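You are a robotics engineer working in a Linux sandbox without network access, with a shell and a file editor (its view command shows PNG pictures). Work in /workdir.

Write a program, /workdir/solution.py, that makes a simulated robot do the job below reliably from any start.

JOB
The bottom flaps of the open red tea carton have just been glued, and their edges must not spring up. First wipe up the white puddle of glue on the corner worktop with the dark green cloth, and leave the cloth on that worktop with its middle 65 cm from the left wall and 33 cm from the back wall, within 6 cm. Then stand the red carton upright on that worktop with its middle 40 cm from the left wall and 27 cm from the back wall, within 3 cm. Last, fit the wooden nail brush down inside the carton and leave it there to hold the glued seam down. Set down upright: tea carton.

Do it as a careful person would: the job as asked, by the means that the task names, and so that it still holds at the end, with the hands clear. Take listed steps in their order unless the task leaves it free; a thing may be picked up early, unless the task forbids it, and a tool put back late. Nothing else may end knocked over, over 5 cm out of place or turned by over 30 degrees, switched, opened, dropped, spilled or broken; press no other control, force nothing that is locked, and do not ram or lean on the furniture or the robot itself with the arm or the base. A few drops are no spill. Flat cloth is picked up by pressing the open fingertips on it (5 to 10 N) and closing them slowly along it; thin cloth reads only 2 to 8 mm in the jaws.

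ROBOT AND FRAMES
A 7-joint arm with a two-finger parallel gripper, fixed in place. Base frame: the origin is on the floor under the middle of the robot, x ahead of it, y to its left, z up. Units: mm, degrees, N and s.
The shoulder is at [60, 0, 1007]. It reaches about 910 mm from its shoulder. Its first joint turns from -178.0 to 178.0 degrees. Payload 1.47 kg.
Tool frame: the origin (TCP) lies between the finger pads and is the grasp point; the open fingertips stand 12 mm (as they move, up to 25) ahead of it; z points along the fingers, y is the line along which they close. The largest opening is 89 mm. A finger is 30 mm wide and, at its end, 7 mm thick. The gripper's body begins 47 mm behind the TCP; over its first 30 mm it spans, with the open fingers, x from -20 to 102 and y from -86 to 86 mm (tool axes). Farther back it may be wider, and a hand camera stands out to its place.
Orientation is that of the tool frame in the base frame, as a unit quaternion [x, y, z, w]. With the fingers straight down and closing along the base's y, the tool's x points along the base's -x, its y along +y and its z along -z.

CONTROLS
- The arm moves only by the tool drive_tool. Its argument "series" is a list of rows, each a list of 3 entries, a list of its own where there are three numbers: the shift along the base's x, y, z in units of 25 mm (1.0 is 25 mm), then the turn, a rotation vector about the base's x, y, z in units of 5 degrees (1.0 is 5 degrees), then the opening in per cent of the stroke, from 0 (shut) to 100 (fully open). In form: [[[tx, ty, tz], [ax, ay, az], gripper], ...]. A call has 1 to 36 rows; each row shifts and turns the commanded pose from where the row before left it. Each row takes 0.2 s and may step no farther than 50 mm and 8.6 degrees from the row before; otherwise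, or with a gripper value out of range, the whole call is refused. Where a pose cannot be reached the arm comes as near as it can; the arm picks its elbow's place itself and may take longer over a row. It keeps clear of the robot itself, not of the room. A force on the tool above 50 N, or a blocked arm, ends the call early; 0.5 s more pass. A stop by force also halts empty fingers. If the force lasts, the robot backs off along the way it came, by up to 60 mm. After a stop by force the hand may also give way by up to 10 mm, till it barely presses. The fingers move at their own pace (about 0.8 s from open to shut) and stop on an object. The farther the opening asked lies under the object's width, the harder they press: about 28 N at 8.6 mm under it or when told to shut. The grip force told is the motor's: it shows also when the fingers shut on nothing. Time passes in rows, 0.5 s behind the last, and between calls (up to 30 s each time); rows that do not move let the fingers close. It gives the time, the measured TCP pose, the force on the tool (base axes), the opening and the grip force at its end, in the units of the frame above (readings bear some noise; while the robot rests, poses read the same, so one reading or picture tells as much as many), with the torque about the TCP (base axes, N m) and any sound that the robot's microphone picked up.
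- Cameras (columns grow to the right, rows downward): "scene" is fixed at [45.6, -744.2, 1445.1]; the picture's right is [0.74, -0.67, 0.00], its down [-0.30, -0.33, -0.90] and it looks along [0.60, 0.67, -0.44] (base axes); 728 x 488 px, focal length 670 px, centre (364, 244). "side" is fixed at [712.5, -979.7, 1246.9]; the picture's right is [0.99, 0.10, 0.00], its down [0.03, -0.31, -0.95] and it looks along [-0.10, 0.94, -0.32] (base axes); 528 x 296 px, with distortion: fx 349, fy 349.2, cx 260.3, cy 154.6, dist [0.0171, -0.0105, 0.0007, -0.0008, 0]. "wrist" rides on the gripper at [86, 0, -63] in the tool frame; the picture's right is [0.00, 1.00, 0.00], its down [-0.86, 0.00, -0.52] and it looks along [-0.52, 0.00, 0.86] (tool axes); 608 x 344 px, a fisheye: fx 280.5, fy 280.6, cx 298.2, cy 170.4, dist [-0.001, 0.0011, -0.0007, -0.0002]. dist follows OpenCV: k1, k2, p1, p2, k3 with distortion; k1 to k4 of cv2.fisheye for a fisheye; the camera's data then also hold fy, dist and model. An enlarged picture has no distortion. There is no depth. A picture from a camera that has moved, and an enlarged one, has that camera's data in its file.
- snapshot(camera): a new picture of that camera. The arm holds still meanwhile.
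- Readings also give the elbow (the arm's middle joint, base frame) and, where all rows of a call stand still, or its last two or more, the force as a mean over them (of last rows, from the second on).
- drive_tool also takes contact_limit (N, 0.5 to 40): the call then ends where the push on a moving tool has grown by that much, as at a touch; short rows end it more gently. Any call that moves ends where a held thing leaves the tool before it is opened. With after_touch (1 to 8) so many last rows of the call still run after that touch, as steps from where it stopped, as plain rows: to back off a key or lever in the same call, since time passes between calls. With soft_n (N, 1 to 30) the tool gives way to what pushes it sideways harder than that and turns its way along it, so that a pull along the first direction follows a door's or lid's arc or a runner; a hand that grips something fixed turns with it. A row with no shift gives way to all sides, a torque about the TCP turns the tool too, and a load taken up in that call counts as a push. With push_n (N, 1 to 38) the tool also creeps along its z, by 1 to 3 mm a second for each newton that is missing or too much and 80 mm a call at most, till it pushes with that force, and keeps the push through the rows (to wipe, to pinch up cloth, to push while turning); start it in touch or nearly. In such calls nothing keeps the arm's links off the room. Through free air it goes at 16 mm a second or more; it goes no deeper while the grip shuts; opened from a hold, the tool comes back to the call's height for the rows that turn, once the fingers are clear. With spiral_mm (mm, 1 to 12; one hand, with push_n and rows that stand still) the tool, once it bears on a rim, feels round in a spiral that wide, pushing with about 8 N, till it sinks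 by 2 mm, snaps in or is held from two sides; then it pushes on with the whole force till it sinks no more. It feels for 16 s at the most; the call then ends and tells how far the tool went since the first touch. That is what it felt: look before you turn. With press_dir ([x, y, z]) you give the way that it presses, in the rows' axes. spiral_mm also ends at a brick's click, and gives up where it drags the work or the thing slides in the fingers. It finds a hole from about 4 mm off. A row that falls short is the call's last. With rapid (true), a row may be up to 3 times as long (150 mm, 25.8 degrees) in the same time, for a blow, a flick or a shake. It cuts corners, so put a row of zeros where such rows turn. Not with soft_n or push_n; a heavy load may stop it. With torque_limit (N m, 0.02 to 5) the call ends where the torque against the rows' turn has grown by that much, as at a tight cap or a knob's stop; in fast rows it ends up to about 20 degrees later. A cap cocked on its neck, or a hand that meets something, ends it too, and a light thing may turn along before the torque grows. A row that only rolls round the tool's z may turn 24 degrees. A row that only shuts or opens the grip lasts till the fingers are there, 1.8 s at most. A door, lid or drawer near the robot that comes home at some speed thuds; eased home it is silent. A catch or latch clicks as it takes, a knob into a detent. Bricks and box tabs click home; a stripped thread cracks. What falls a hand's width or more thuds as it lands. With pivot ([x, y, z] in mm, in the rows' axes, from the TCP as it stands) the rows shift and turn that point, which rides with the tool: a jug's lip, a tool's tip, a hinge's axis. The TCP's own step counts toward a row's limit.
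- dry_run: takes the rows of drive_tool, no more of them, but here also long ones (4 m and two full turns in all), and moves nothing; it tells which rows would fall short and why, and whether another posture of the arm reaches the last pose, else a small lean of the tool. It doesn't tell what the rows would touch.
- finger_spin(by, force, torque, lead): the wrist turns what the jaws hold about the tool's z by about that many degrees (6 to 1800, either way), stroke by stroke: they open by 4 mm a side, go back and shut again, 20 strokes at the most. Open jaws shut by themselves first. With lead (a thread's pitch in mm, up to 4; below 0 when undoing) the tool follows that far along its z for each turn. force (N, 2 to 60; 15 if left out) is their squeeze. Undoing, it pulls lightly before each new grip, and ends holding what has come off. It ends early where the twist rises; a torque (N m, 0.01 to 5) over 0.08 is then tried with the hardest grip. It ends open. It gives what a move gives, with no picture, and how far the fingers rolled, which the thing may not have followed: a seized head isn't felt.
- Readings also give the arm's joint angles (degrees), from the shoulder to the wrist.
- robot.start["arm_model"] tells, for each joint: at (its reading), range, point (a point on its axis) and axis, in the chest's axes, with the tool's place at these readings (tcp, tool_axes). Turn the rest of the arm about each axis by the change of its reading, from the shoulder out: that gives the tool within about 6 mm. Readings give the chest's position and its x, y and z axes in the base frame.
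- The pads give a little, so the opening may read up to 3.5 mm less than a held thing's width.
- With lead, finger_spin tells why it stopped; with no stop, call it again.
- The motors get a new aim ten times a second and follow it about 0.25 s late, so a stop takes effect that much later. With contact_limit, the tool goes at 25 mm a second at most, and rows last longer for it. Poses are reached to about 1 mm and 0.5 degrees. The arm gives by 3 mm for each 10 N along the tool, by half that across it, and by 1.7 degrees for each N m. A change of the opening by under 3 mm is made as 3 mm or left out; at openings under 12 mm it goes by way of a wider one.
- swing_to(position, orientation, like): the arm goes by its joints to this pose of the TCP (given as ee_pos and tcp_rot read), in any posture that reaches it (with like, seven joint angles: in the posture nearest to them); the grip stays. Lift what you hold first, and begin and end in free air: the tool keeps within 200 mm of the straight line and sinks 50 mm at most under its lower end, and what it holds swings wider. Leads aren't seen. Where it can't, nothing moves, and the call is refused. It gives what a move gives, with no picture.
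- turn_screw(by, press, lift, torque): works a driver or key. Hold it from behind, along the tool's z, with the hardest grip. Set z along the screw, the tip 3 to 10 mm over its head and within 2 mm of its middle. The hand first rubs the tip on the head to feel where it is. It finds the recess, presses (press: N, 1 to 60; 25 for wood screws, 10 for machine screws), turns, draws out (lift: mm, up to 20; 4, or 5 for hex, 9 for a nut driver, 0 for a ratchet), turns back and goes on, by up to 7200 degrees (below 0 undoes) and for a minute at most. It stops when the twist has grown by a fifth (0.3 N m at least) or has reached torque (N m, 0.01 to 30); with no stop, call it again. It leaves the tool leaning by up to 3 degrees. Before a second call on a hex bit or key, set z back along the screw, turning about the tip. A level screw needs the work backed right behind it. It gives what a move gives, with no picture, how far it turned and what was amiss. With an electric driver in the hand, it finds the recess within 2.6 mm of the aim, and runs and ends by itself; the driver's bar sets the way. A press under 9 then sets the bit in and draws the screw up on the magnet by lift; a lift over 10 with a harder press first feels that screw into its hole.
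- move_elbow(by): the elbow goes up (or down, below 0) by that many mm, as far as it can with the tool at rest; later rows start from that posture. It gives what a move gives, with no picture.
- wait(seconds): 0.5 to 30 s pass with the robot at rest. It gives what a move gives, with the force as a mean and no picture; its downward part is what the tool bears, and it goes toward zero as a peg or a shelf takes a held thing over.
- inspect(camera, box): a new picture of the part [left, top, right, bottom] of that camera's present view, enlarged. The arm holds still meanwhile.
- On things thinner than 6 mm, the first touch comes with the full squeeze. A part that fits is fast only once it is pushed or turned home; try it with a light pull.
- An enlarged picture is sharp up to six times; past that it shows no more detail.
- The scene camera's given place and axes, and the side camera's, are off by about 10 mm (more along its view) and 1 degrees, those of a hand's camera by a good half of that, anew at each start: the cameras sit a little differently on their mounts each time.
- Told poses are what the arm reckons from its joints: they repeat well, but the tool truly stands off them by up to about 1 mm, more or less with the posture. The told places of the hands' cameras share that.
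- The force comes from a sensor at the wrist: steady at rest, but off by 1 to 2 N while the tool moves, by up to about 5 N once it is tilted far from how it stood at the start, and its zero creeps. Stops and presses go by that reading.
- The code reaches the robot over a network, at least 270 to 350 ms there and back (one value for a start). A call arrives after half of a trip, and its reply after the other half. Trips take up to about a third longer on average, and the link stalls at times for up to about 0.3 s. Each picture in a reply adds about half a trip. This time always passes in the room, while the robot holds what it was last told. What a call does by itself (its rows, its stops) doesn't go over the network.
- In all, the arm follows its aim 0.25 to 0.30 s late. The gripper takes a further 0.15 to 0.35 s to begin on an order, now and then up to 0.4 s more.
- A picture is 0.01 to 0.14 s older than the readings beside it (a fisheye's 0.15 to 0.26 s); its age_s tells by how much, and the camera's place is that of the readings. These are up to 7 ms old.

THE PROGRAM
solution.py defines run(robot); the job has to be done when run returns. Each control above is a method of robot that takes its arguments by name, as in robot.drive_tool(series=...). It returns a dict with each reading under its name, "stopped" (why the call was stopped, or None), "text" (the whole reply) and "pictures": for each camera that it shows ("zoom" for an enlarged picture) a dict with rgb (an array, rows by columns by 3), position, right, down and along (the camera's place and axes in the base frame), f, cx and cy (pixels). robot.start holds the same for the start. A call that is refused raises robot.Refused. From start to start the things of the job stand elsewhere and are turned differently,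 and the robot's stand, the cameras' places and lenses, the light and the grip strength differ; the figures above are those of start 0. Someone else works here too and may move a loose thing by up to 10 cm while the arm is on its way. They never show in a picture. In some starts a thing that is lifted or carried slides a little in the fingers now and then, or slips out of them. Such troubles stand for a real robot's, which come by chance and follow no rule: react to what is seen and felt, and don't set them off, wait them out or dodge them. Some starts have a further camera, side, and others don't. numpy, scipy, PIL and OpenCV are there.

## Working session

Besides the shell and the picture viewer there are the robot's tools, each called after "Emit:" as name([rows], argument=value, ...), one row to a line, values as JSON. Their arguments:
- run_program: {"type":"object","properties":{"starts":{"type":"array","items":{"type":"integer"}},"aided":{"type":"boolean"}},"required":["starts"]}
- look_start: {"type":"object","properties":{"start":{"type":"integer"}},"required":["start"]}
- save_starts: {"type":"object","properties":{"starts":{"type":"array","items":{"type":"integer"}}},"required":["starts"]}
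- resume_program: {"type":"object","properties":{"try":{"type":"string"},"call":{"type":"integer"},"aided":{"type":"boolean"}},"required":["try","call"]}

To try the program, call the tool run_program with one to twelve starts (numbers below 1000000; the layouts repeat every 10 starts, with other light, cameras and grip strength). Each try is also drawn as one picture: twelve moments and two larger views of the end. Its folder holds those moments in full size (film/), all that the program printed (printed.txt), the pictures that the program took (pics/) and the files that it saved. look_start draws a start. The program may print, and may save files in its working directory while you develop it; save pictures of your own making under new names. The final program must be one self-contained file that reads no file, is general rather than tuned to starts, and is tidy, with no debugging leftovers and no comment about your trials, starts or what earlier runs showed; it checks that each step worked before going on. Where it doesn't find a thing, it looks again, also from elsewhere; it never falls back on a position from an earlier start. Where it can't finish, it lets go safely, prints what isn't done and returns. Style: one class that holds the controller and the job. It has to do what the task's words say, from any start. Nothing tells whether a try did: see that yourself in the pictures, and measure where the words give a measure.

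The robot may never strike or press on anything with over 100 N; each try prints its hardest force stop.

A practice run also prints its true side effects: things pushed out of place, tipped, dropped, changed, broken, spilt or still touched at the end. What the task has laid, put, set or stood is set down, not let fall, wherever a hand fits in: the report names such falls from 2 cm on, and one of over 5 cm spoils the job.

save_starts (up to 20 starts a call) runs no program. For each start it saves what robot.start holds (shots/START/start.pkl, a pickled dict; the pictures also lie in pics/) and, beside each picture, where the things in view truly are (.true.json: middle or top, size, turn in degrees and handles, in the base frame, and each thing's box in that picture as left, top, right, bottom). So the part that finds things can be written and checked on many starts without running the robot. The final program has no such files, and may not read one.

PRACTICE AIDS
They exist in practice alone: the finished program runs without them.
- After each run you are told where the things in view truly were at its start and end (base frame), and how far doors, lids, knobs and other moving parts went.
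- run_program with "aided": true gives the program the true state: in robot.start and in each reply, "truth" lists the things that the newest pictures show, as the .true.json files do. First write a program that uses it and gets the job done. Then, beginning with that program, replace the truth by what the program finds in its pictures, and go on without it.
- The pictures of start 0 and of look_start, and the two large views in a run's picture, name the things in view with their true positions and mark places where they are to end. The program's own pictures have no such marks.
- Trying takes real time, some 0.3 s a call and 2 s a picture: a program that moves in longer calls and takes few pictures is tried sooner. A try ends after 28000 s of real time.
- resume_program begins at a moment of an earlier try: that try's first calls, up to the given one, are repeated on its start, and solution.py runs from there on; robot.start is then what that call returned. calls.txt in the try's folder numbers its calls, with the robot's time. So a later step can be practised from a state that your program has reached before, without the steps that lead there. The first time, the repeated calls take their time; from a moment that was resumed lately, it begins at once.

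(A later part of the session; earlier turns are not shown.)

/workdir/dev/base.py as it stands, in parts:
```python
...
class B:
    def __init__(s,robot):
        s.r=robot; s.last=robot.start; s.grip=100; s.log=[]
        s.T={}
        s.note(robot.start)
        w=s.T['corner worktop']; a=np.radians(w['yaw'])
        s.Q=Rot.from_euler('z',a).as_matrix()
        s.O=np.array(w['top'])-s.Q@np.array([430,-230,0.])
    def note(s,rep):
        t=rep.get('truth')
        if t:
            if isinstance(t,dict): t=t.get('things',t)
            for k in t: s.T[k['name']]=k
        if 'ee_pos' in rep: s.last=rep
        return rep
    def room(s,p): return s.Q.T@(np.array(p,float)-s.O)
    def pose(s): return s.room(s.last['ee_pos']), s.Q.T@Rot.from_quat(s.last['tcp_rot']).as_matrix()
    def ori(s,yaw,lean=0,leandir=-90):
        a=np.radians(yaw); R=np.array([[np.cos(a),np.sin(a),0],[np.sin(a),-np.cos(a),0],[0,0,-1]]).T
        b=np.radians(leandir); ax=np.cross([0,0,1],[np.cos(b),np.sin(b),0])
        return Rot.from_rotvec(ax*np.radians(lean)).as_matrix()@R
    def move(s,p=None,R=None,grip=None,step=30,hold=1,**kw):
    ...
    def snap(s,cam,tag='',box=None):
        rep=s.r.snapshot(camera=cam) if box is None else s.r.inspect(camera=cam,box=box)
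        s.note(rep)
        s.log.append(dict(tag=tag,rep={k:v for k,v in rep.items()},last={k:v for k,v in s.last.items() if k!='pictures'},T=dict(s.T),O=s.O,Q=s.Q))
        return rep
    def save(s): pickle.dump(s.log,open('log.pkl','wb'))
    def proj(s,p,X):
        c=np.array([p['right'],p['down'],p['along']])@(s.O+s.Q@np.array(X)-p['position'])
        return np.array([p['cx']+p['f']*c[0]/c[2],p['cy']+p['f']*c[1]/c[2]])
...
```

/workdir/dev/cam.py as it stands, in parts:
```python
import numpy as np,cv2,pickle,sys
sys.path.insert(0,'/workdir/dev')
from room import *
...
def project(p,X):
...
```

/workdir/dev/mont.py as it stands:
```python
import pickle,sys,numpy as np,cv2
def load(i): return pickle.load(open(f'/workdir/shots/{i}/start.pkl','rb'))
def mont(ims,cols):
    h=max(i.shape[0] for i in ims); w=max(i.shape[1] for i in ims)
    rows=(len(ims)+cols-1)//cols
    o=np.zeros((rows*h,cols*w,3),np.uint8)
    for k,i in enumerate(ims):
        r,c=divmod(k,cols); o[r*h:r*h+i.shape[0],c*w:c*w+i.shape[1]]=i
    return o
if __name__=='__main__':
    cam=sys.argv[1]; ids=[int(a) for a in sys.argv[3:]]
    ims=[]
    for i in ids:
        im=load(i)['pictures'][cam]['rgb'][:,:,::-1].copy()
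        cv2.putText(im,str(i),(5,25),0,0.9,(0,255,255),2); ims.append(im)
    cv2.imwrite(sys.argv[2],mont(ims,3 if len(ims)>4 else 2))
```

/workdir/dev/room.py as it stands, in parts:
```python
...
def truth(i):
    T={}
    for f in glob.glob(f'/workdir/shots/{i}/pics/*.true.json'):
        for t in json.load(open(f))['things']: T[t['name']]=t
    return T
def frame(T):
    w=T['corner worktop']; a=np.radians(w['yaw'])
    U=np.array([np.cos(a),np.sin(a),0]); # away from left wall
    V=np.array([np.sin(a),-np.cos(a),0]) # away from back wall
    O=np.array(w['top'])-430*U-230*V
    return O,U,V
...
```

View /workdir/view/a.png

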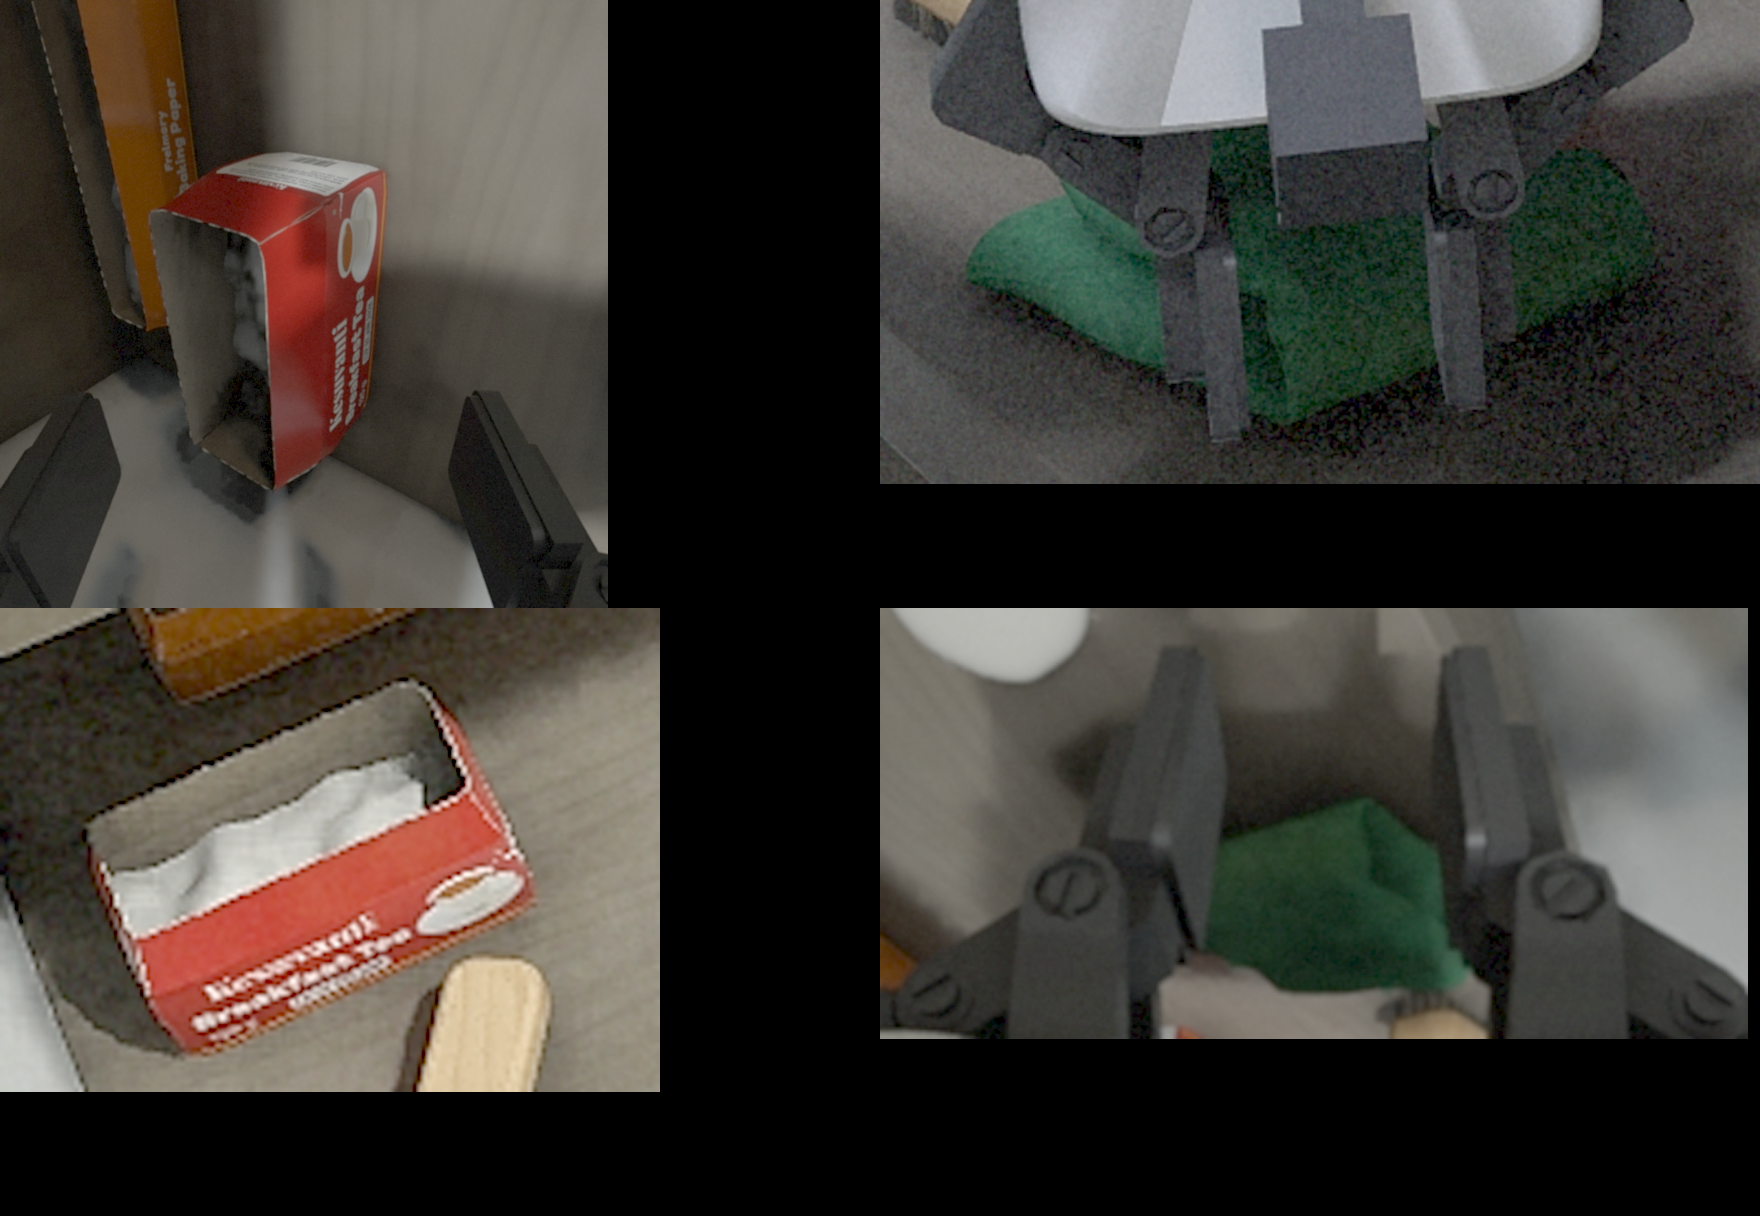

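```bash
cd /workdir; cat >> dev/base.py <<'E'
    def rows(s,steps,**kw):
        rows=[[(s.Q@np.array(d[:3],float)/25).tolist(),[0,0,0],d[3] if len(d)>3 else s.grip] for d in steps]
        s.grip=rows[-1][2]
        rep=s.note(s.r.drive_tool(series=rows,**kw))
        print('rows',kw,np.round(s.pose()[0],1),'F',rep['force'],'M',rep['moment'],'w',rep['grip_width'],rep['gripper_force'],rep['stopped'],rep['t'],[ (k,v) for k,v in rep.items() if k not in ('stopped','text','t','ee_pos','tcp_rot','force','moment','grip_width','gripper_force','joint angles','elbow',"joints allow a turn about the tool's z of",'chest position','chest axes','truth','pictures')],flush=True)
        return rep
    def zoom(s,tag,X=None,h=90,cam='scene'):
        c=s.proj(s.r.start['pictures'][cam],s.pose()[0] if X is None else X); s.snap(cam,tag,[int(c[0]-h*1.5),int(c[1]-h),int(c[0]+h*1.5),int(c[1]+h)])
    def tr(s,n):
        t=s.T[n]; print('TRUTH',n,np.round(s.room(t['centre']),1),{k:v for k,v in t.items() if k in('yaw','tilt','foot_top_z','top_z','lies_open')}); return s.room(t['centre'])
E
cat dev/base.py > solution.py; cat >> solution.py <<'E'
def run(robot):
    b=B(robot)
    p,R=b.pose()
    b.move([300,-560,200])
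    b.move(None,b.ori(150))
    b.move(None,b.ori(60))
    b.move([300,-520,120],b.ori(0))
    c=b.tr('dark green cloth')
    b.move([c[0],c[1],60],grip=75); b.snap('wrist','w0')
    b.rows([[0,0,-5]]*12,contact_limit=5); b.zoom('touch')
    b.rows([[0,0,0,75]]*3+[[0,0,0,g] for g in np.linspace(72,0,20)]+[[0,0,0,0]]*3,push_n=7); b.zoom('pinch')
    b.rows([[0,0,10]]*8+[[0,0,0]]*3); b.zoom('lift'); b.snap('wrist','w1'); b.tr('dark green cloth')
    b.move([457,-322,100],step=20); b.zoom('over')
    b.rows([[0,0,-5]]*20,contact_limit=4); b.zoom('down')
    b.rows([[0,0,0]]*3+[[10,0,0]]*4+[[-10,0,0]]*8+[[10,0,0]]*4,push_n=6); b.zoom('wipe1')
    b.rows([[0,0,10]]*8+[[0,0,0]]*3); b.zoom('lift2',[457,-322,30]); b.tr('dark green cloth')
    b.move([330,-350,110],step=20); b.zoom('look',[457,-322,0]); b.snap('wrist','w2')
    b.save()
E
```

```text
(no output)
```

Emit:
run_program(starts=[9], aided=true)

```text
start 9: the program ran to its end; ended at 50 s after 24 calls; force stops 0; side effects: green cloth is still touched; picture: runs/004_start9/film.png
truly, at the start (base frame, mm): dark green cloth middle [452.0, 163.0, 863.0], its own corners [[498.0, 223.0, 855.0], [488.0, 212.0, 861.0], [512.0, 195.0, 855.0], [455.0, 230.0, 864.0]], 29% lying open; corner worktop top [575.0, 15.0, 850.0], turned -90.0 degrees; tea box middle [613.0, 236.0, 889.0], turned -90.0 degrees; nail brush middle [481.0, 369.0, 867.0], turned 114.0 degrees
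truly, at the end (base frame, mm): dark green cloth middle [456.0, 115.0, 935.0], its own corners [[480.0, 168.0, 899.0], [482.0, 161.0, 932.0], [476.0, 147.0, 903.0], [465.0, 182.0, 942.0]], 14% lying open; corner worktop top [575.0, 15.0, 850.0], turned -90.0 degrees; tea box middle [613.0, 236.0, 889.0], turned -90.0 degrees; nail brush middle [481.0, 369.0, 867.0], turned 114.0 degrees; baking paper box middle [720.0, 194.0, 874.0], turned -90.0 degrees
truly, parts that move: left black switch turns from -6 (shut) to 6 (open) degrees: -6 at the start, -6 to -6 on the way, -6 at the end; right black switch turns from -6 (shut) to 6 (open) degrees: -6 at the start, -6 to -6 on the way, -6 at the end; night light switch turns from -8 (shut) to 8 (open) degrees: -8 at the start, -8 to -8 on the way, -8 at the end
 -0.2, -0.3] w 88.9 None t 2.7
move [ 300. -560.  199.] -> [ 299.4 -560.1  199.8] angerr 0.2 J [16.1, -51.0, 13.9, 142.0, 10.6, 88.3, -35.4] F [0.0, 0.1, -0.2] w 88.9 None t 6.8
move [ 299. -560.  200.] -> [ 299.4 -560.   199.5] angerr 0.3 J [-4.9, -56.9, 25.3, 141.1, 21.1, 93.0, 40.6] F [-0.2, 0.1, -0.1] w 88.9 None t 10.3
move [ 300. -520.  120.] -> [ 300.  -519.9  120.8] angerr 0.3 J [-9.0, -51.1, 33.1, 150.2, 25.6, 77.1, 97.3] F [0.0, -0.1, 0.1] w 88.9 None t 13.1
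TRUTH dark green cloth [ 282. -353.   13.] {'top_z': 882.0, 'lies_open': 0.29}
move [ 282. -353.   60.] -> [ 281.8 -353.3   59.7] angerr 0.2 J [-29.4, -7.2, 51.1, 131.8, 6.7, 53.0, 107.5] F [-0.1, 0.1, -0.3] w 67.0 None t 15.4
rows {'contact_limit': 5} [ 282.3 -352.5   31.7] F [-0.6, -0.8, 3.4] M [0.03, 0.02, 0.0] w 67.3 0.6 stopped in row 8: the force on the tool changed by as much as was asked; the commanded pose now lies on the row's line, as far along as the tool got 18.4 [('stopped in row 8', "the force on the tool changed by as much as was asked; the commanded pose now lies on the row's line, as far along as the tool got")]
rows {'push_n': 7} [ 281.9 -352.1   37. ] F [0.4, 0.2, 6.6] M [0.03, -0.04, 0.06] w 18.7 23.0 None 25.1 [('mean force', [-0.03, -0.19, 7.6])]
rows {} [ 282.  -353.5  113.9] F [-0.1, -0.1, -0.4] M [0.01, -0.03, 0.05] w 18.7 22.6 None 28.8 [('mean force', [-0.11, -0.14, -0.24])]
TRUTH dark green cloth [ 282. -353.   89.] {'top_z': 967.0, 'lies_open': 0.14}
move [ 457. -322.  100.] -> [ 457.2 -321.7  100. ] angerr 0.4 J [-35.2, -9.2, 32.4, 128.3, 5.2, 59.4, 84.1] F [-0.3, 0.1, -0.2] w 18.7 None t 32.7
rows {'contact_limit': 4} [ 456.7 -321.6   42. ] F [-0.5, 0.2, 1.9] M [0.01, -0.09, 0.05] w 18.7 22.4 stopped in row 14: the force on the tool changed by as much as was asked; the commanded pose now lies on the row's line, as far along as the tool got 36.9 [('stopped in row 14', "the force on the tool changed by as much as was asked; the commanded pose now lies on the row's line, as far along as the tool got")]
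rows {'push_n': 6} [ 455.1 -320.7   39. ] F [-0.4, 3.4, 6.1] M [0.06, -0.06, 0.04] w 18.7 22.5 None 42.1 []
rows {} [ 456.9 -322.2  116.1] F [0.0, -0.2, -0.6] M [0.03, -0.02, 0.05] w 18.7 22.8 None 45.7 [('mean force', [-0.1, -0.15, -0.66])]
TRUTH dark green cloth [ 457. -321.   91.] {'top_z': 970.0, 'lies_open': 0.14}
move [ 330. -350.  110.] -> [ 330.  -349.9  109.7] angerr 0.0 J [-24.5, -13.3, 38.5, 129.0, 8.9, 62.0, 98.9] F [-0.3, -0.2, -0.3] w 18.7 None t 48.8
```

```bash
cd /workdir; cat > dev/showlog.py <<'E'
import pickle,sys,cv2,numpy as np
sys.path.insert(0,'/workdir/dev')
from mont import mont
L=pickle.load(open(sys.argv[1]+'/log.pkl','rb')); tags=sys.argv[4:]; cols=int(sys.argv[3])
ims=[]
for l in L:
    if l['tag'] in tags or not tags:
        for c,p in l['rep']['pictures'].items():
            im=(255*(p['rgb'][:,:,::-1]/255.)**0.7).astype(np.uint8); k=min(500/im.shape[1],340/im.shape[0]); im=cv2.resize(im,None,fx=k,fy=k,interpolation=cv2.INTER_AREA); cv2.putText(im,l['tag'],(5,20),0,0.6,(0,255,255),2); ims.append(im)
cv2.imwrite(sys.argv[2],mont(ims,cols))
E
python3 dev/showlog.py runs/004_start9 view/a.png 3 touch pinch lift w1 down wipe1 lift2 look w2
```

```text
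(no output)
```

View /workdir/view/a.png

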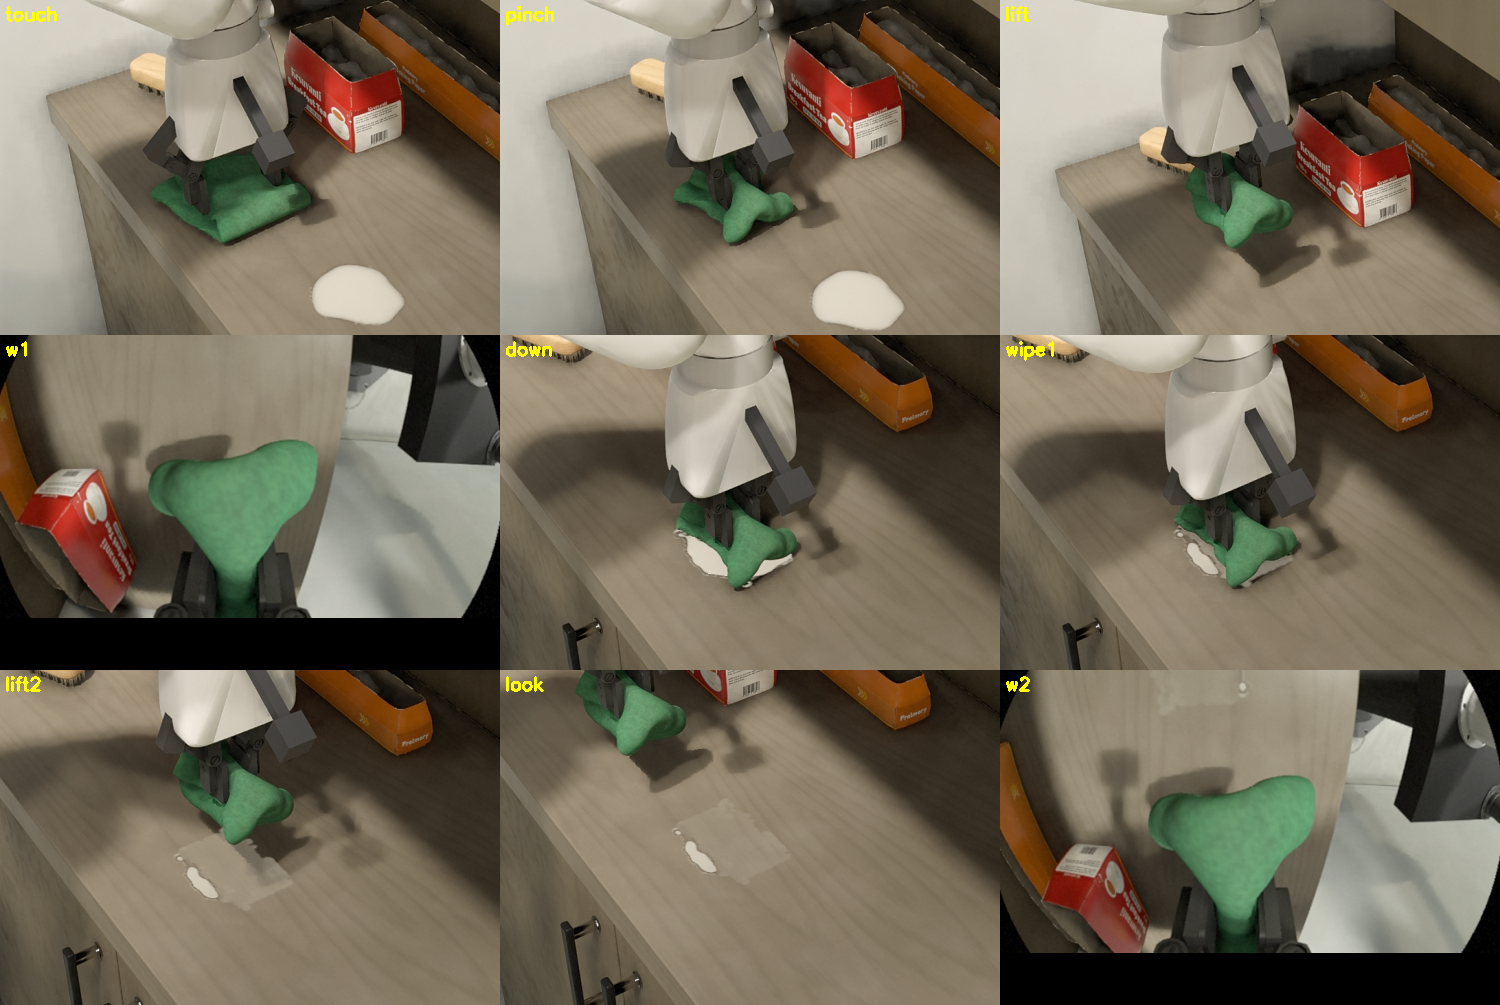

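```bash
cd /workdir; tail -4 runs/004_start9/calls.txt | cut -c1-200; python3 - <<'E'
s=open('dev/base.py').read()
s=s.replace("        s.note(robot.start)\n","        s.note(robot.start)\n        if 'corner worktop' not in s.T or not robot.start.get('pictures'):\n            s.sc=s.note(robot.snapshot(camera='scene'))['pictures']\n        else: s.sc=robot.start['pictures']\n        if 'scene' not in s.sc: s.sc=s.note(robot.snapshot(camera='scene'))['pictures']\n")
s=s.replace("s.r.start['pictures'][cam]","s.sc[cam]")
s=s.replace("""[ (k,v) for k,v in rep.items() if k not in""","""[ (k,v) for k,v in rep.items() if not k.startswith('stopped') and k not in""").replace("rep['gripper_force'],rep['stopped']","rep['gripper_force'],(rep['stopped'] or '')[:70]")
open('dev/base.py','w').write(s)
E
cat dev/base.py > solution.py; cat >> solution.py <<'E'
def run(robot):
    b=B(robot); b.grip=0
    for k in range(3):
        b.move([410,-365,60],step=20)
        b.rows([[0,0,-5]]*20,contact_limit=4)
        path=[[0,0,0]]*2
        for j in range(4):
            path+=[[(-1)**j*16,0,0]]*6
            if j<3: path+=[[0,14,0]]*2
        b.rows(path,push_n=6)
        b.rows([[0,0,10]]*6+[[0,0,0]]*3)
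        b.move([340,-400,110],step=20); b.zoom('look%d'%k,[457,-322,0],50)
    b.move([450,-430,140],step=20); b.snap('wrist','w2')
    b.move([650,-330,90],step=20)
    b.rows([[0,0,-5]]*20,contact_limit=3)
    b.rows([[0,0,0,g] for g in np.linspace(20,80,8)]+[[0,0,0,80]]*3); b.zoom('open')
    b.rows([[0,0,10]]*8+[[0,0,0]]*3); b.zoom('left',[650,-330,30]); b.tr('dark green cloth')
    b.move([480,-322,130],grip=100); b.snap('wrist','w3')
    c=b.tr('tea box')
    b.move([c[0]+20,c[1],135]); b.snap('wrist','w4'); b.snap('wrist','w4z',[170,40,430,300])
    b.move([c[0],c[1],120]); 
    b.rows([[0,0,-5]]*14,contact_limit=4); b.zoom('straddle')
    b.rows([[0,0,0,g] for g in np.linspace(95,70,6)]+[[0,0,0,70]]*3)
    b.rows([[0,0,0,65]]*3)
    b.rows([[0,0,0,58]]*3); b.zoom('gripped')
    b.rows([[0,0,5]]*6+[[0,0,0]]*4); b.zoom('lifted'); b.tr('tea box'); b.snap('wrist','w5')
    p,_=b.pose()
    b.move([400,-270,p[2]],step=15); b.tr('tea box')
    b.rows([[0,0,-5]]*14,contact_limit=4); b.zoom('set'); 
    b.rows([[0,0,0,100]]*4)
    b.move([400,-270,140],step=15); b.snap('wrist','w6'); b.tr('tea box')
    b.move([340,-270,140],step=15); b.snap('wrist','w7'); b.snap('wrist','w7z',[170,0,430,260])
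    b.move([400,-330,140],b.ori(70),step=15); b.snap('wrist','w8'); b.snap('wrist','w8z',[170,0,430,260])
    b.save()
E
```

```text
21 46.1 s inspect
22 48.8 s drive_tool
23 49.1 s inspect
24 49.6 s snapshot
```

Emit:
resume_program(try="004_start9", call=24, aided=true)

```text
start 9: the program ran to its end; ended at 161 s after 54 calls; force stops 0; side effects: none; picture: runs/005_start9/film.png
truly, at the start (base frame, mm): dark green cloth middle [452.0, 163.0, 863.0], its own corners [[498.0, 223.0, 855.0], [488.0, 212.0, 861.0], [512.0, 195.0, 855.0], [455.0, 230.0, 864.0]], 29% lying open; corner worktop top [575.0, 15.0, 850.0], turned -90.0 degrees; tea box middle [613.0, 236.0, 889.0], turned -90.0 degrees; nail brush middle [481.0, 369.0, 867.0], turned 114.0 degrees
truly, at the end (base frame, mm): dark green cloth middle [477.0, -206.0, 871.0], its own corners [[504.0, -157.0, 853.0], [511.0, -155.0, 873.0], [521.0, -174.0, 853.0], [484.0, -136.0, 871.0]], 22% lying open; corner worktop top [575.0, 15.0, 850.0], turned -90.0 degrees; tea box middle [613.0, 236.0, 889.0], turned -90.0 degrees; nail brush middle [481.0, 369.0, 867.0], turned 114.0 degrees; baking paper box middle [720.0, 194.0, 874.0], turned -90.0 degrees
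truly, parts that move: left black switch turns from -6 (shut) to 6 (open) degrees: -6 at the start, -6 to -6 on the way, -6 at the end; right black switch turns from -6 (shut) to 6 (open) degrees: -6 at the start, -6 to -6 on the way, -6 at the end; night light switch turns from -8 (shut) to 8 (open) degrees: -8 at the start, -8 to -8 on the way, -8 at the end
0.2, 0.3] M [0.01, 0.0, 0.01] w 88.6 0.1  130.9 [('the forearm leant on something, up to 8 N', ''), ('hardest press of base, trunk or arm so far', '75 N'), ('stops so far', 2)]
rows {} [ 374.1 -270.1   55. ] F [-0.1, -0.2, 0.3] M [0.03, -0.01, 0.01] w 62.3 0.1  134.4 [('mean force', [-0.08, -0.15, 0.29]), ('hardest press of base, trunk or arm so far', '75 N'), ('stops so far', 2)]
rows {} [ 374.1 -270.1   55. ] F [0.0, -0.2, 0.4] M [0.01, 0.0, 0.01] w 58.3 0.0  136.3 [('mean force', [-0.06, -0.16, 0.28]), ('hardest press of base, trunk or arm so far', '75 N'), ('stops so far', 2)]
rows {} [ 374.1 -270.1   55. ] F [0.0, -0.2, 0.3] M [0.01, 0.02, 0.01] w 51.1 0.0  138.2 [('mean force', [-0.06, -0.15, 0.29]), ('hardest press of base, trunk or arm so far', '75 N'), ('stops so far', 2)]
rows {} [ 374.2 -270.4   85.1] F [0.1, -0.1, -0.3] M [0.01, 0.01, 0.0] w 51.1 0.0  141.8 [('mean force', [-0.01, -0.11, -0.25]), ('hardest press of base, trunk or arm so far', '75 N'), ('stops so far', 2)]
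TRUTH tea box [ 209. -192.   39.] {'yaw': -90.0, 'tilt': 0, 'foot_top_z': [850.0, 928.0]}
move [ 400. -270.   85.] -> [ 399.7 -269.9   85.2] angerr 0.0 J [-6.2, 4.3, 12.1, 117.1, -1.5, 59.9, 97.3] F [0.1, 0.1, -0.1] w 51.1 None t 144.4
TRUTH tea box [ 209. -192.   39.] {'yaw': -90.0, 'tilt': 0, 'foot_top_z': [850.0, 928.0]}
rows {'contact_limit': 4} [ 399.8 -268.9   23.2] F [-0.9, -0.1, 2.0] M [0.02, 0.0, 0.02] w 51.1 0.0 stopped in row 14: the force on the tool changed by as much as was ask 148.2 [('hardest press of base, trunk or arm so far', '75 N'), ('stops so far', 2)]
rows {} [ 399.9 -270.2   23.3] F [-0.1, -0.5, 0.2] M [0.07, -0.01, 0.01] w 88.9 0.0  151.2 [('mean force', [-0.12, -0.42, 0.36]), ('hardest press of base, trunk or arm so far', '75 N'), ('stops so far', 2)]
move [ 400. -270.  140.] -> [ 399.5 -270.6  127.1] angerr 0.0 J [-5.6, 1.9, 11.4, 112.8, -0.8, 66.4, 96.7] F [0.1, 0.1, 0.4] w 88.9 stopped in row 9: the arm was blocked (forearm on something outside); the commanded pose is now the measured one t 153.8
TRUTH tea box [ 209. -192.   39.] {'yaw': -90.0, 'tilt': 0, 'foot_top_z': [850.0, 928.0]}
move [ 340. -270.  140.] -> [ 395.  -271.3  126.8] angerr 0.2 J [-5.3, 1.9, 11.6, 112.8, -0.7, 66.6, 97.4] F [0.2, -0.1, -0.1] w 88.9 stopped in row 3: the arm was blocked; the commanded pose is now the measured one t 155.6
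move [ 400. -330.  140.] -> [ 400.7 -329.3  140.1] angerr 0.3 J [-2.8, -10.8, 8.4, 124.6, 1.4, 66.1, 24.9] F [-0.1, 0.1, 0.0] w 88.9 None t 159.6
```

```bash
cd /workdir; head -32 runs/005_start9/printed.txt | cut -c1-260; python3 dev/showlog.py runs/005_start9 view/a.png 3 look0 look1 look2 w2 open left w3
```

```text
move [ 410. -365.   60.] -> [ 410.1 -365.4   59.1] angerr 0.2 J [-27.2, -14.7, 31.6, 140.1, 9.1, 53.1, 88.1] F [-0.1, 0.1, -0.1] w 18.7 None t 52.4
rows {'contact_limit': 4} [ 409.9 -364.5   41.2] F [0.2, -0.7, 2.4] M [0.03, -0.09, 0.04] w 18.7 22.4 stopped in row 6: the force on the tool changed by as much as was aske 54.5 []
rows {'push_n': 6} [ 411.3 -279.9   38.8] F [0.3, -3.0, 5.7] M [0.02, -0.04, 0.07] w 18.7 22.3  61.8 []
rows {} [ 409.9 -280.7   95.8] F [0.0, 0.0, -0.5] M [0.0, -0.02, 0.04] w 18.7 22.4  64.5 [('mean force', [-0.15, -0.01, -0.46])]
move [ 340. -400.  110.] -> [ 340.6 -400.   109.7] angerr 0.0 J [-15.7, -23.8, 29.6, 138.4, 12.7, 63.3, 95.8] F [-0.1, -0.1, -0.4] w 18.7 None t 67.0
move [ 410. -365.   60.] -> [ 410.1 -365.3   59.7] angerr 0.0 J [-21.1, -14.1, 25.7, 140.2, 7.3, 52.8, 89.3] F [-0.3, 0.1, -0.5] w 18.7 None t 69.6
rows {'contact_limit': 4} [ 409.3 -363.9   42.3] F [0.2, 0.2, 2.3] M [0.03, -0.02, 0.04] w 18.7 22.0 stopped in row 6: the force on the tool changed by as much as was aske 71.7 []
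rows {'push_n': 6} [ 412.1 -280.3   39.5] F [-0.1, -2.4, 5.5] M [-0.08, -0.04, 0.06] w 18.7 22.6  79.0 []
rows {} [ 409.3 -280.8   95.9] F [0.1, 0.1, -0.7] M [-0.02, 0.01, 0.04] w 18.7 22.3  81.7 [('mean force', [-0.02, 0.17, -0.62])]
move [ 340. -400.  110.] -> [ 340.5 -400.3  110.2] angerr 0.1 J [-10.8, -23.2, 25.4, 138.7, 10.5, 62.7, 97.8] F [0.0, 0.1, -0.3] w 18.7 None t 84.2
move [ 410. -365.   60.] -> [ 410.4 -364.5   59.8] angerr 0.0 J [-16.2, -13.6, 20.9, 140.3, 5.6, 52.3, 90.7] F [0.0, -0.2, -0.3] w 18.7 None t 86.8
rows {'contact_limit': 4} [ 409.5 -364.    42.4] F [0.1, 0.2, 2.3] M [0.01, -0.09, 0.05] w 18.7 22.4 stopped in row 6: the force on the tool changed by as much as was aske 88.9 []
rows {'push_n': 6} [ 411.7 -279.2   39.6] F [0.2, -2.5, 5.7] M [-0.05, -0.03, 0.07] w 18.7 22.5  96.2 []
rows {} [ 410.4 -280.8   95.4] F [-0.3, 0.0, -0.2] M [-0.01, -0.05, 0.06] w 18.7 22.6  98.9 [('mean force', [-0.24, -0.01, -0.32])]
move [ 340. -400.  110.] -> [ 339.5 -399.9  110.2] angerr 0.3 J [-6.9, -22.2, 21.9, 138.5, 8.9, 62.5, 99.3] F [-0.1, 0.0, -0.6] w 18.7 None t 101.4
move [ 450. -430.  140.] -> [ 449.6 -429.6  141.3] angerr 0.0 J [-11.9, -32.1, 9.4, 141.9, 5.1, 69.9, 84.3] F [-0.1, 0.2, -0.4] w 18.7 None t 104.2
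move [ 650. -330.   90.] -> [ 650.  -330.2   88.9] angerr 0.1 J [-21.9, 0.3, -4.3, 121.5, -0.1, 58.1, 63.8] F [0.1, 0.2, -0.1] w 18.7 None t 108.3
rows {'contact_limit': 3} [ 650.1 -328.8   42.2] F [0.6, 0.4, 1.8] M [-0.04, 0.01, 0.05] w 18.7 22.5 stopped in row 12: the force on the tool changed by as much as was ask 111.5 []
rows {} [ 650.1 -330.3   41.8] F [0.0, 0.1, -0.2] M [-0.02, 0.0, 0.0] w 71.6 0.1  116.0 [('mean force', [0.06, -0.03, 0.48])]
rows {} [ 650.4 -330.2  121.6] F [-0.2, -0.1, -0.3] M [0.0, -0.03, 0.0] w 71.6 0.0  119.6 [('mean force', [-0.26, 0.02, -0.13])]
TRUTH dark green cloth [ 651. -328.   21.] {'top_z': 894.0, 'lies_open': 0.22}
move [ 480. -322.  130.] -> [ 479.4 -321.5  129.9] angerr 0.1 J [-11.5, -9.0, 6.7, 124.5, 0.7, 64.4, 85.0] F [-0.3, -0.2, 0.2] w 88.6 None t 122.5
TRUTH tea box [ 209. -192.   39.] {'yaw': -90.0, 'tilt': 0, 'foot_top_z': [850.0, 928.0]}
move [ 229. -192.  135.] -> [ 379.1 -272.2  127.6] angerr 1.0 J [-5.4, 1.9, 13.8, 112.8, -1.1, 66.3, 99.2] F [-0.2, 0.1, -0.2] w 88.6 stopped in row 6: the arm was blocked; the commanded pose is now the measured one t 124.9
move [ 209. -192.  120.] -> [ 372.  -269.9  124.6] angerr 0.2 J [-5.0, 2.9, 14.1, 112.2, -1.2, 66.3, 100.1] F [0.2, -0.3, 0.2] w 88.6 stopped in row 2: the arm was blocked (forearm on something outside); the commanded pose is now the measured one t 127.3
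rows {'contact_limit': 4} [ 374.1 -270.2   55. ] F [0.0, -0.2, 0.3] M [0.01, 0.0, 0.01] w 88.6 0.1  130.9 [('the forearm leant on something, up to 8 N', ''), ('hardest press of base, trunk or arm so far', '75 N'), ('stops so far', 2)]
rows {} [ 374.1 -270.1   55. ] F [-0.1, -0.2, 0.3] M [0.03, -0.01, 0.01] w 62.3 0.1  134.4 [('mean force', [-0.08, -0.15, 0.29]), ('hardest press of base, trunk or arm so far', '75 N'), ('stops so far', 2)]
rows {} [ 374.1 -270.1   55. ] F [0.0, -0.2, 0.4] M [0.01, 0.0, 0.01] w 58.3 0.0  136.3 [('mean force', [-0.06, -0.16, 0.28]), ('hardest press of base, trunk or arm so far', '75 N'), ('stops so far', 2)]
rows {} [ 374.1 -270.1   55. ] F [0.0, -0.2, 0.3] M [0.01, 0.02, 0.01] w 51.1 0.0  138.2 [('mean force', [-0.06, -0.15, 0.29]), ('hardest press of base, trunk or arm so far', '75 N'), ('stops so far', 2)]
rows {} [ 374.2 -270.4   85.1] F [0.1, -0.1, -0.3] M [0.01, 0.01, 0.0] w 51.1 0.0  141.8 [('mean force', [-0.01, -0.11, -0.25]), ('hardest press of base, trunk or arm so far', '75 N'), ('stops so far', 2)]
TRUTH tea box [ 209. -192.   39.] {'yaw': -90.0, 'tilt': 0, 'foot_top_z': [850.0, 928.0]}
move [ 400. -270.   85.] -> [ 399.7 -269.9   85.2] angerr 0.0 J [-6.2, 4.3, 12.1, 117.1, -1.5, 59.9, 97.3] F [0.1, 0.1, -0.1] w 51.1 None t 144.4
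```

View /workdir/view/a.png

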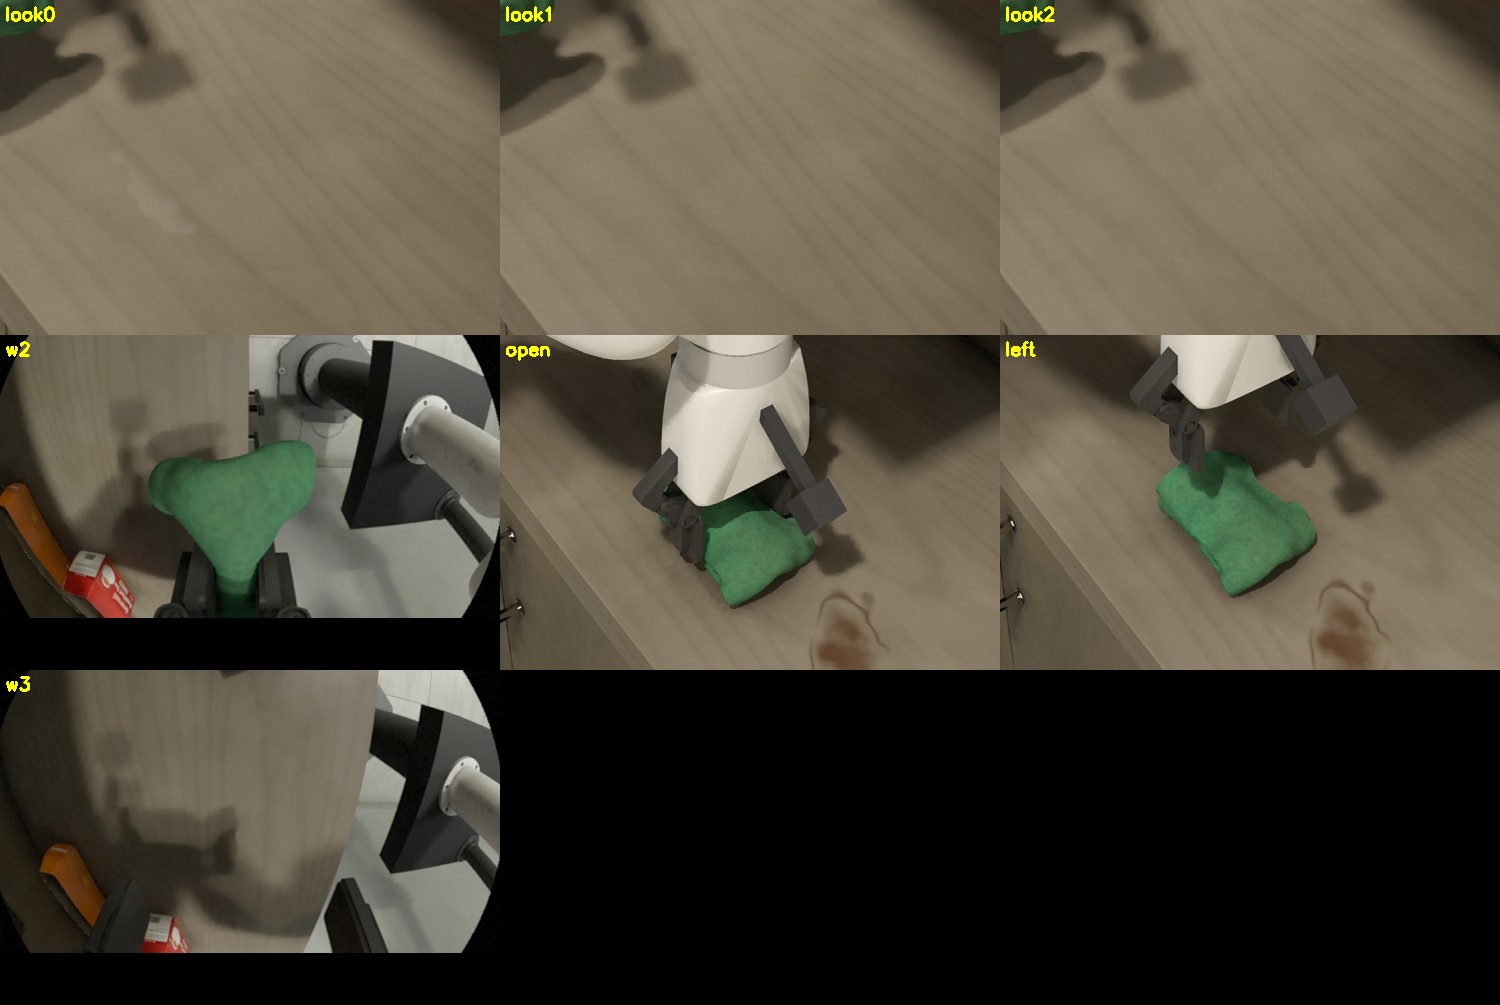

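```bash
cd /workdir; cat > dev/overlay.py <<'E'
import sys,types; sys.path.insert(0,'/workdir/dev')
from cam import *
from scipy.spatial.transform import Rotation as Rot
def frames(m,q,chest):
    R=np.eye(3); t=np.array(chest,float); out=[]
    for a,a0,p,ax in zip(q,m['at'],m['point'],m['axis']):
        out.append((R@p+t,R@ax))
        Rj=Rot.from_rotvec(np.array(ax)*np.radians(a-a0)).as_matrix()
        t=t+R@(np.array(p)-Rj@p); R=R@Rj
    return out,R@m['tcp']+t,R@np.array(m['tool_axes']).T
def balls(m,q,chest):
    F,tcp,R=frames(m,q,chest); W,a5=F[4]; a6=F[5][1]; fl,a7=F[6]; E,a4=F[3]; B=[]
    for d in np.arange(150,345,30): B.append((W-a5*d,50,0))
    for d,s,r in [(120,20,42),(90,40,38),(60,52,36),(30,58,36),(0,58,38)]: B.append((W-a5*d-a6*s*SG,r,1))
    top=fl-97*a7
    for k in (0,.5,1): B.append((W+(top-W)*k,42,2))
    for d in (25,50,75,100): B.append((top+a7*d,42,2))
    B.append((E,60,0))
    return B,tcp,R
SG=1
if __name__=='__main__':
    ims=[]
    for i,c in [(1,'scene'),(4,'scene'),(7,'side'),(9,'side'),(1,'side'),(3,'side')]:
        s=load(i); p=s['pictures'][c]; B,tcp,R=balls(s['arm_model'],s['joint angles'],s['chest position'])
        K=3; im=cv2.resize(p['rgb'][:,:,::-1],None,fx=K,fy=K,interpolation=cv2.INTER_CUBIC)
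        for X,r,k in B:
            u=project(p,X); rr=np.linalg.norm(project(p,X+r*np.cross(X-p['position'],[0,0,1])/np.linalg.norm(np.cross(X-p['position'],[0,0,1])))-u)
            cv2.circle(im,tuple((u*K).astype(int)),int(rr*K),[(0,0,255),(0,200,0),(255,0,0)][k],1)
        cv2.circle(im,tuple((project(p,tcp)*K).astype(int)),3,(0,255,255),-1)
        u=(project(p,B[8][0])*K).astype(int); x=max(0,u[0]-280); y=max(0,u[1]-130); ims.append(im[y:y+450,x:x+520])
    cv2.imwrite('view/a.png',mont(ims,3))
    s=load(9); O,U,V=frame(truth(9))
    for q in ([-5.6,1.9,11.4,112.8,-0.8,66.4,96.7],[-5.0, 2.9, 14.1, 112.2, -1.2, 66.3, 100.1]):
      for X,r,k in balls(s['arm_model'],q,s['chest position'])[0][:13]:
        P=np.array([(X-O)@U,(X-O)@V,X[2]-850]); print(P.round(),r,round(np.hypot(max(0,P[1]-425),460-P[2])-r),end='; ')
      print()
E
python3 dev/overlay.py
```

```text
[419. 477. 438.] 50 6; [422. 504. 451.] 50 29; [425. 531. 463.] 50 56; [428. 558. 476.] 50 84; [431. 585. 488.] 50 113; [434. 612. 501.] 50 142; [436. 639. 513.] 50 171; [436. 448. 426.] 42 -1; [454. 418. 413.] 38 9; [463. 390. 401.] 36 23; [466. 362. 389.] 36 35; [463. 335. 376.] 38 46; [405. 341. 376.] 42 42; 
[405. 474. 436.] 50 4; [409. 501. 449.] 50 26; [414. 527. 461.] 50 52; [418. 554. 474.] 50 80; [423. 581. 487.] 50 108; [427. 608. 499.] 50 137; [432. 635. 512.] 50 166; [420. 444. 423.] 42 -1; [435. 413. 411.] 38 11; [443. 385. 398.] 36 26; [444. 357. 386.] 36 38; [440. 330. 373.] 38 49; [383. 340. 372.] 42 46; 
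```

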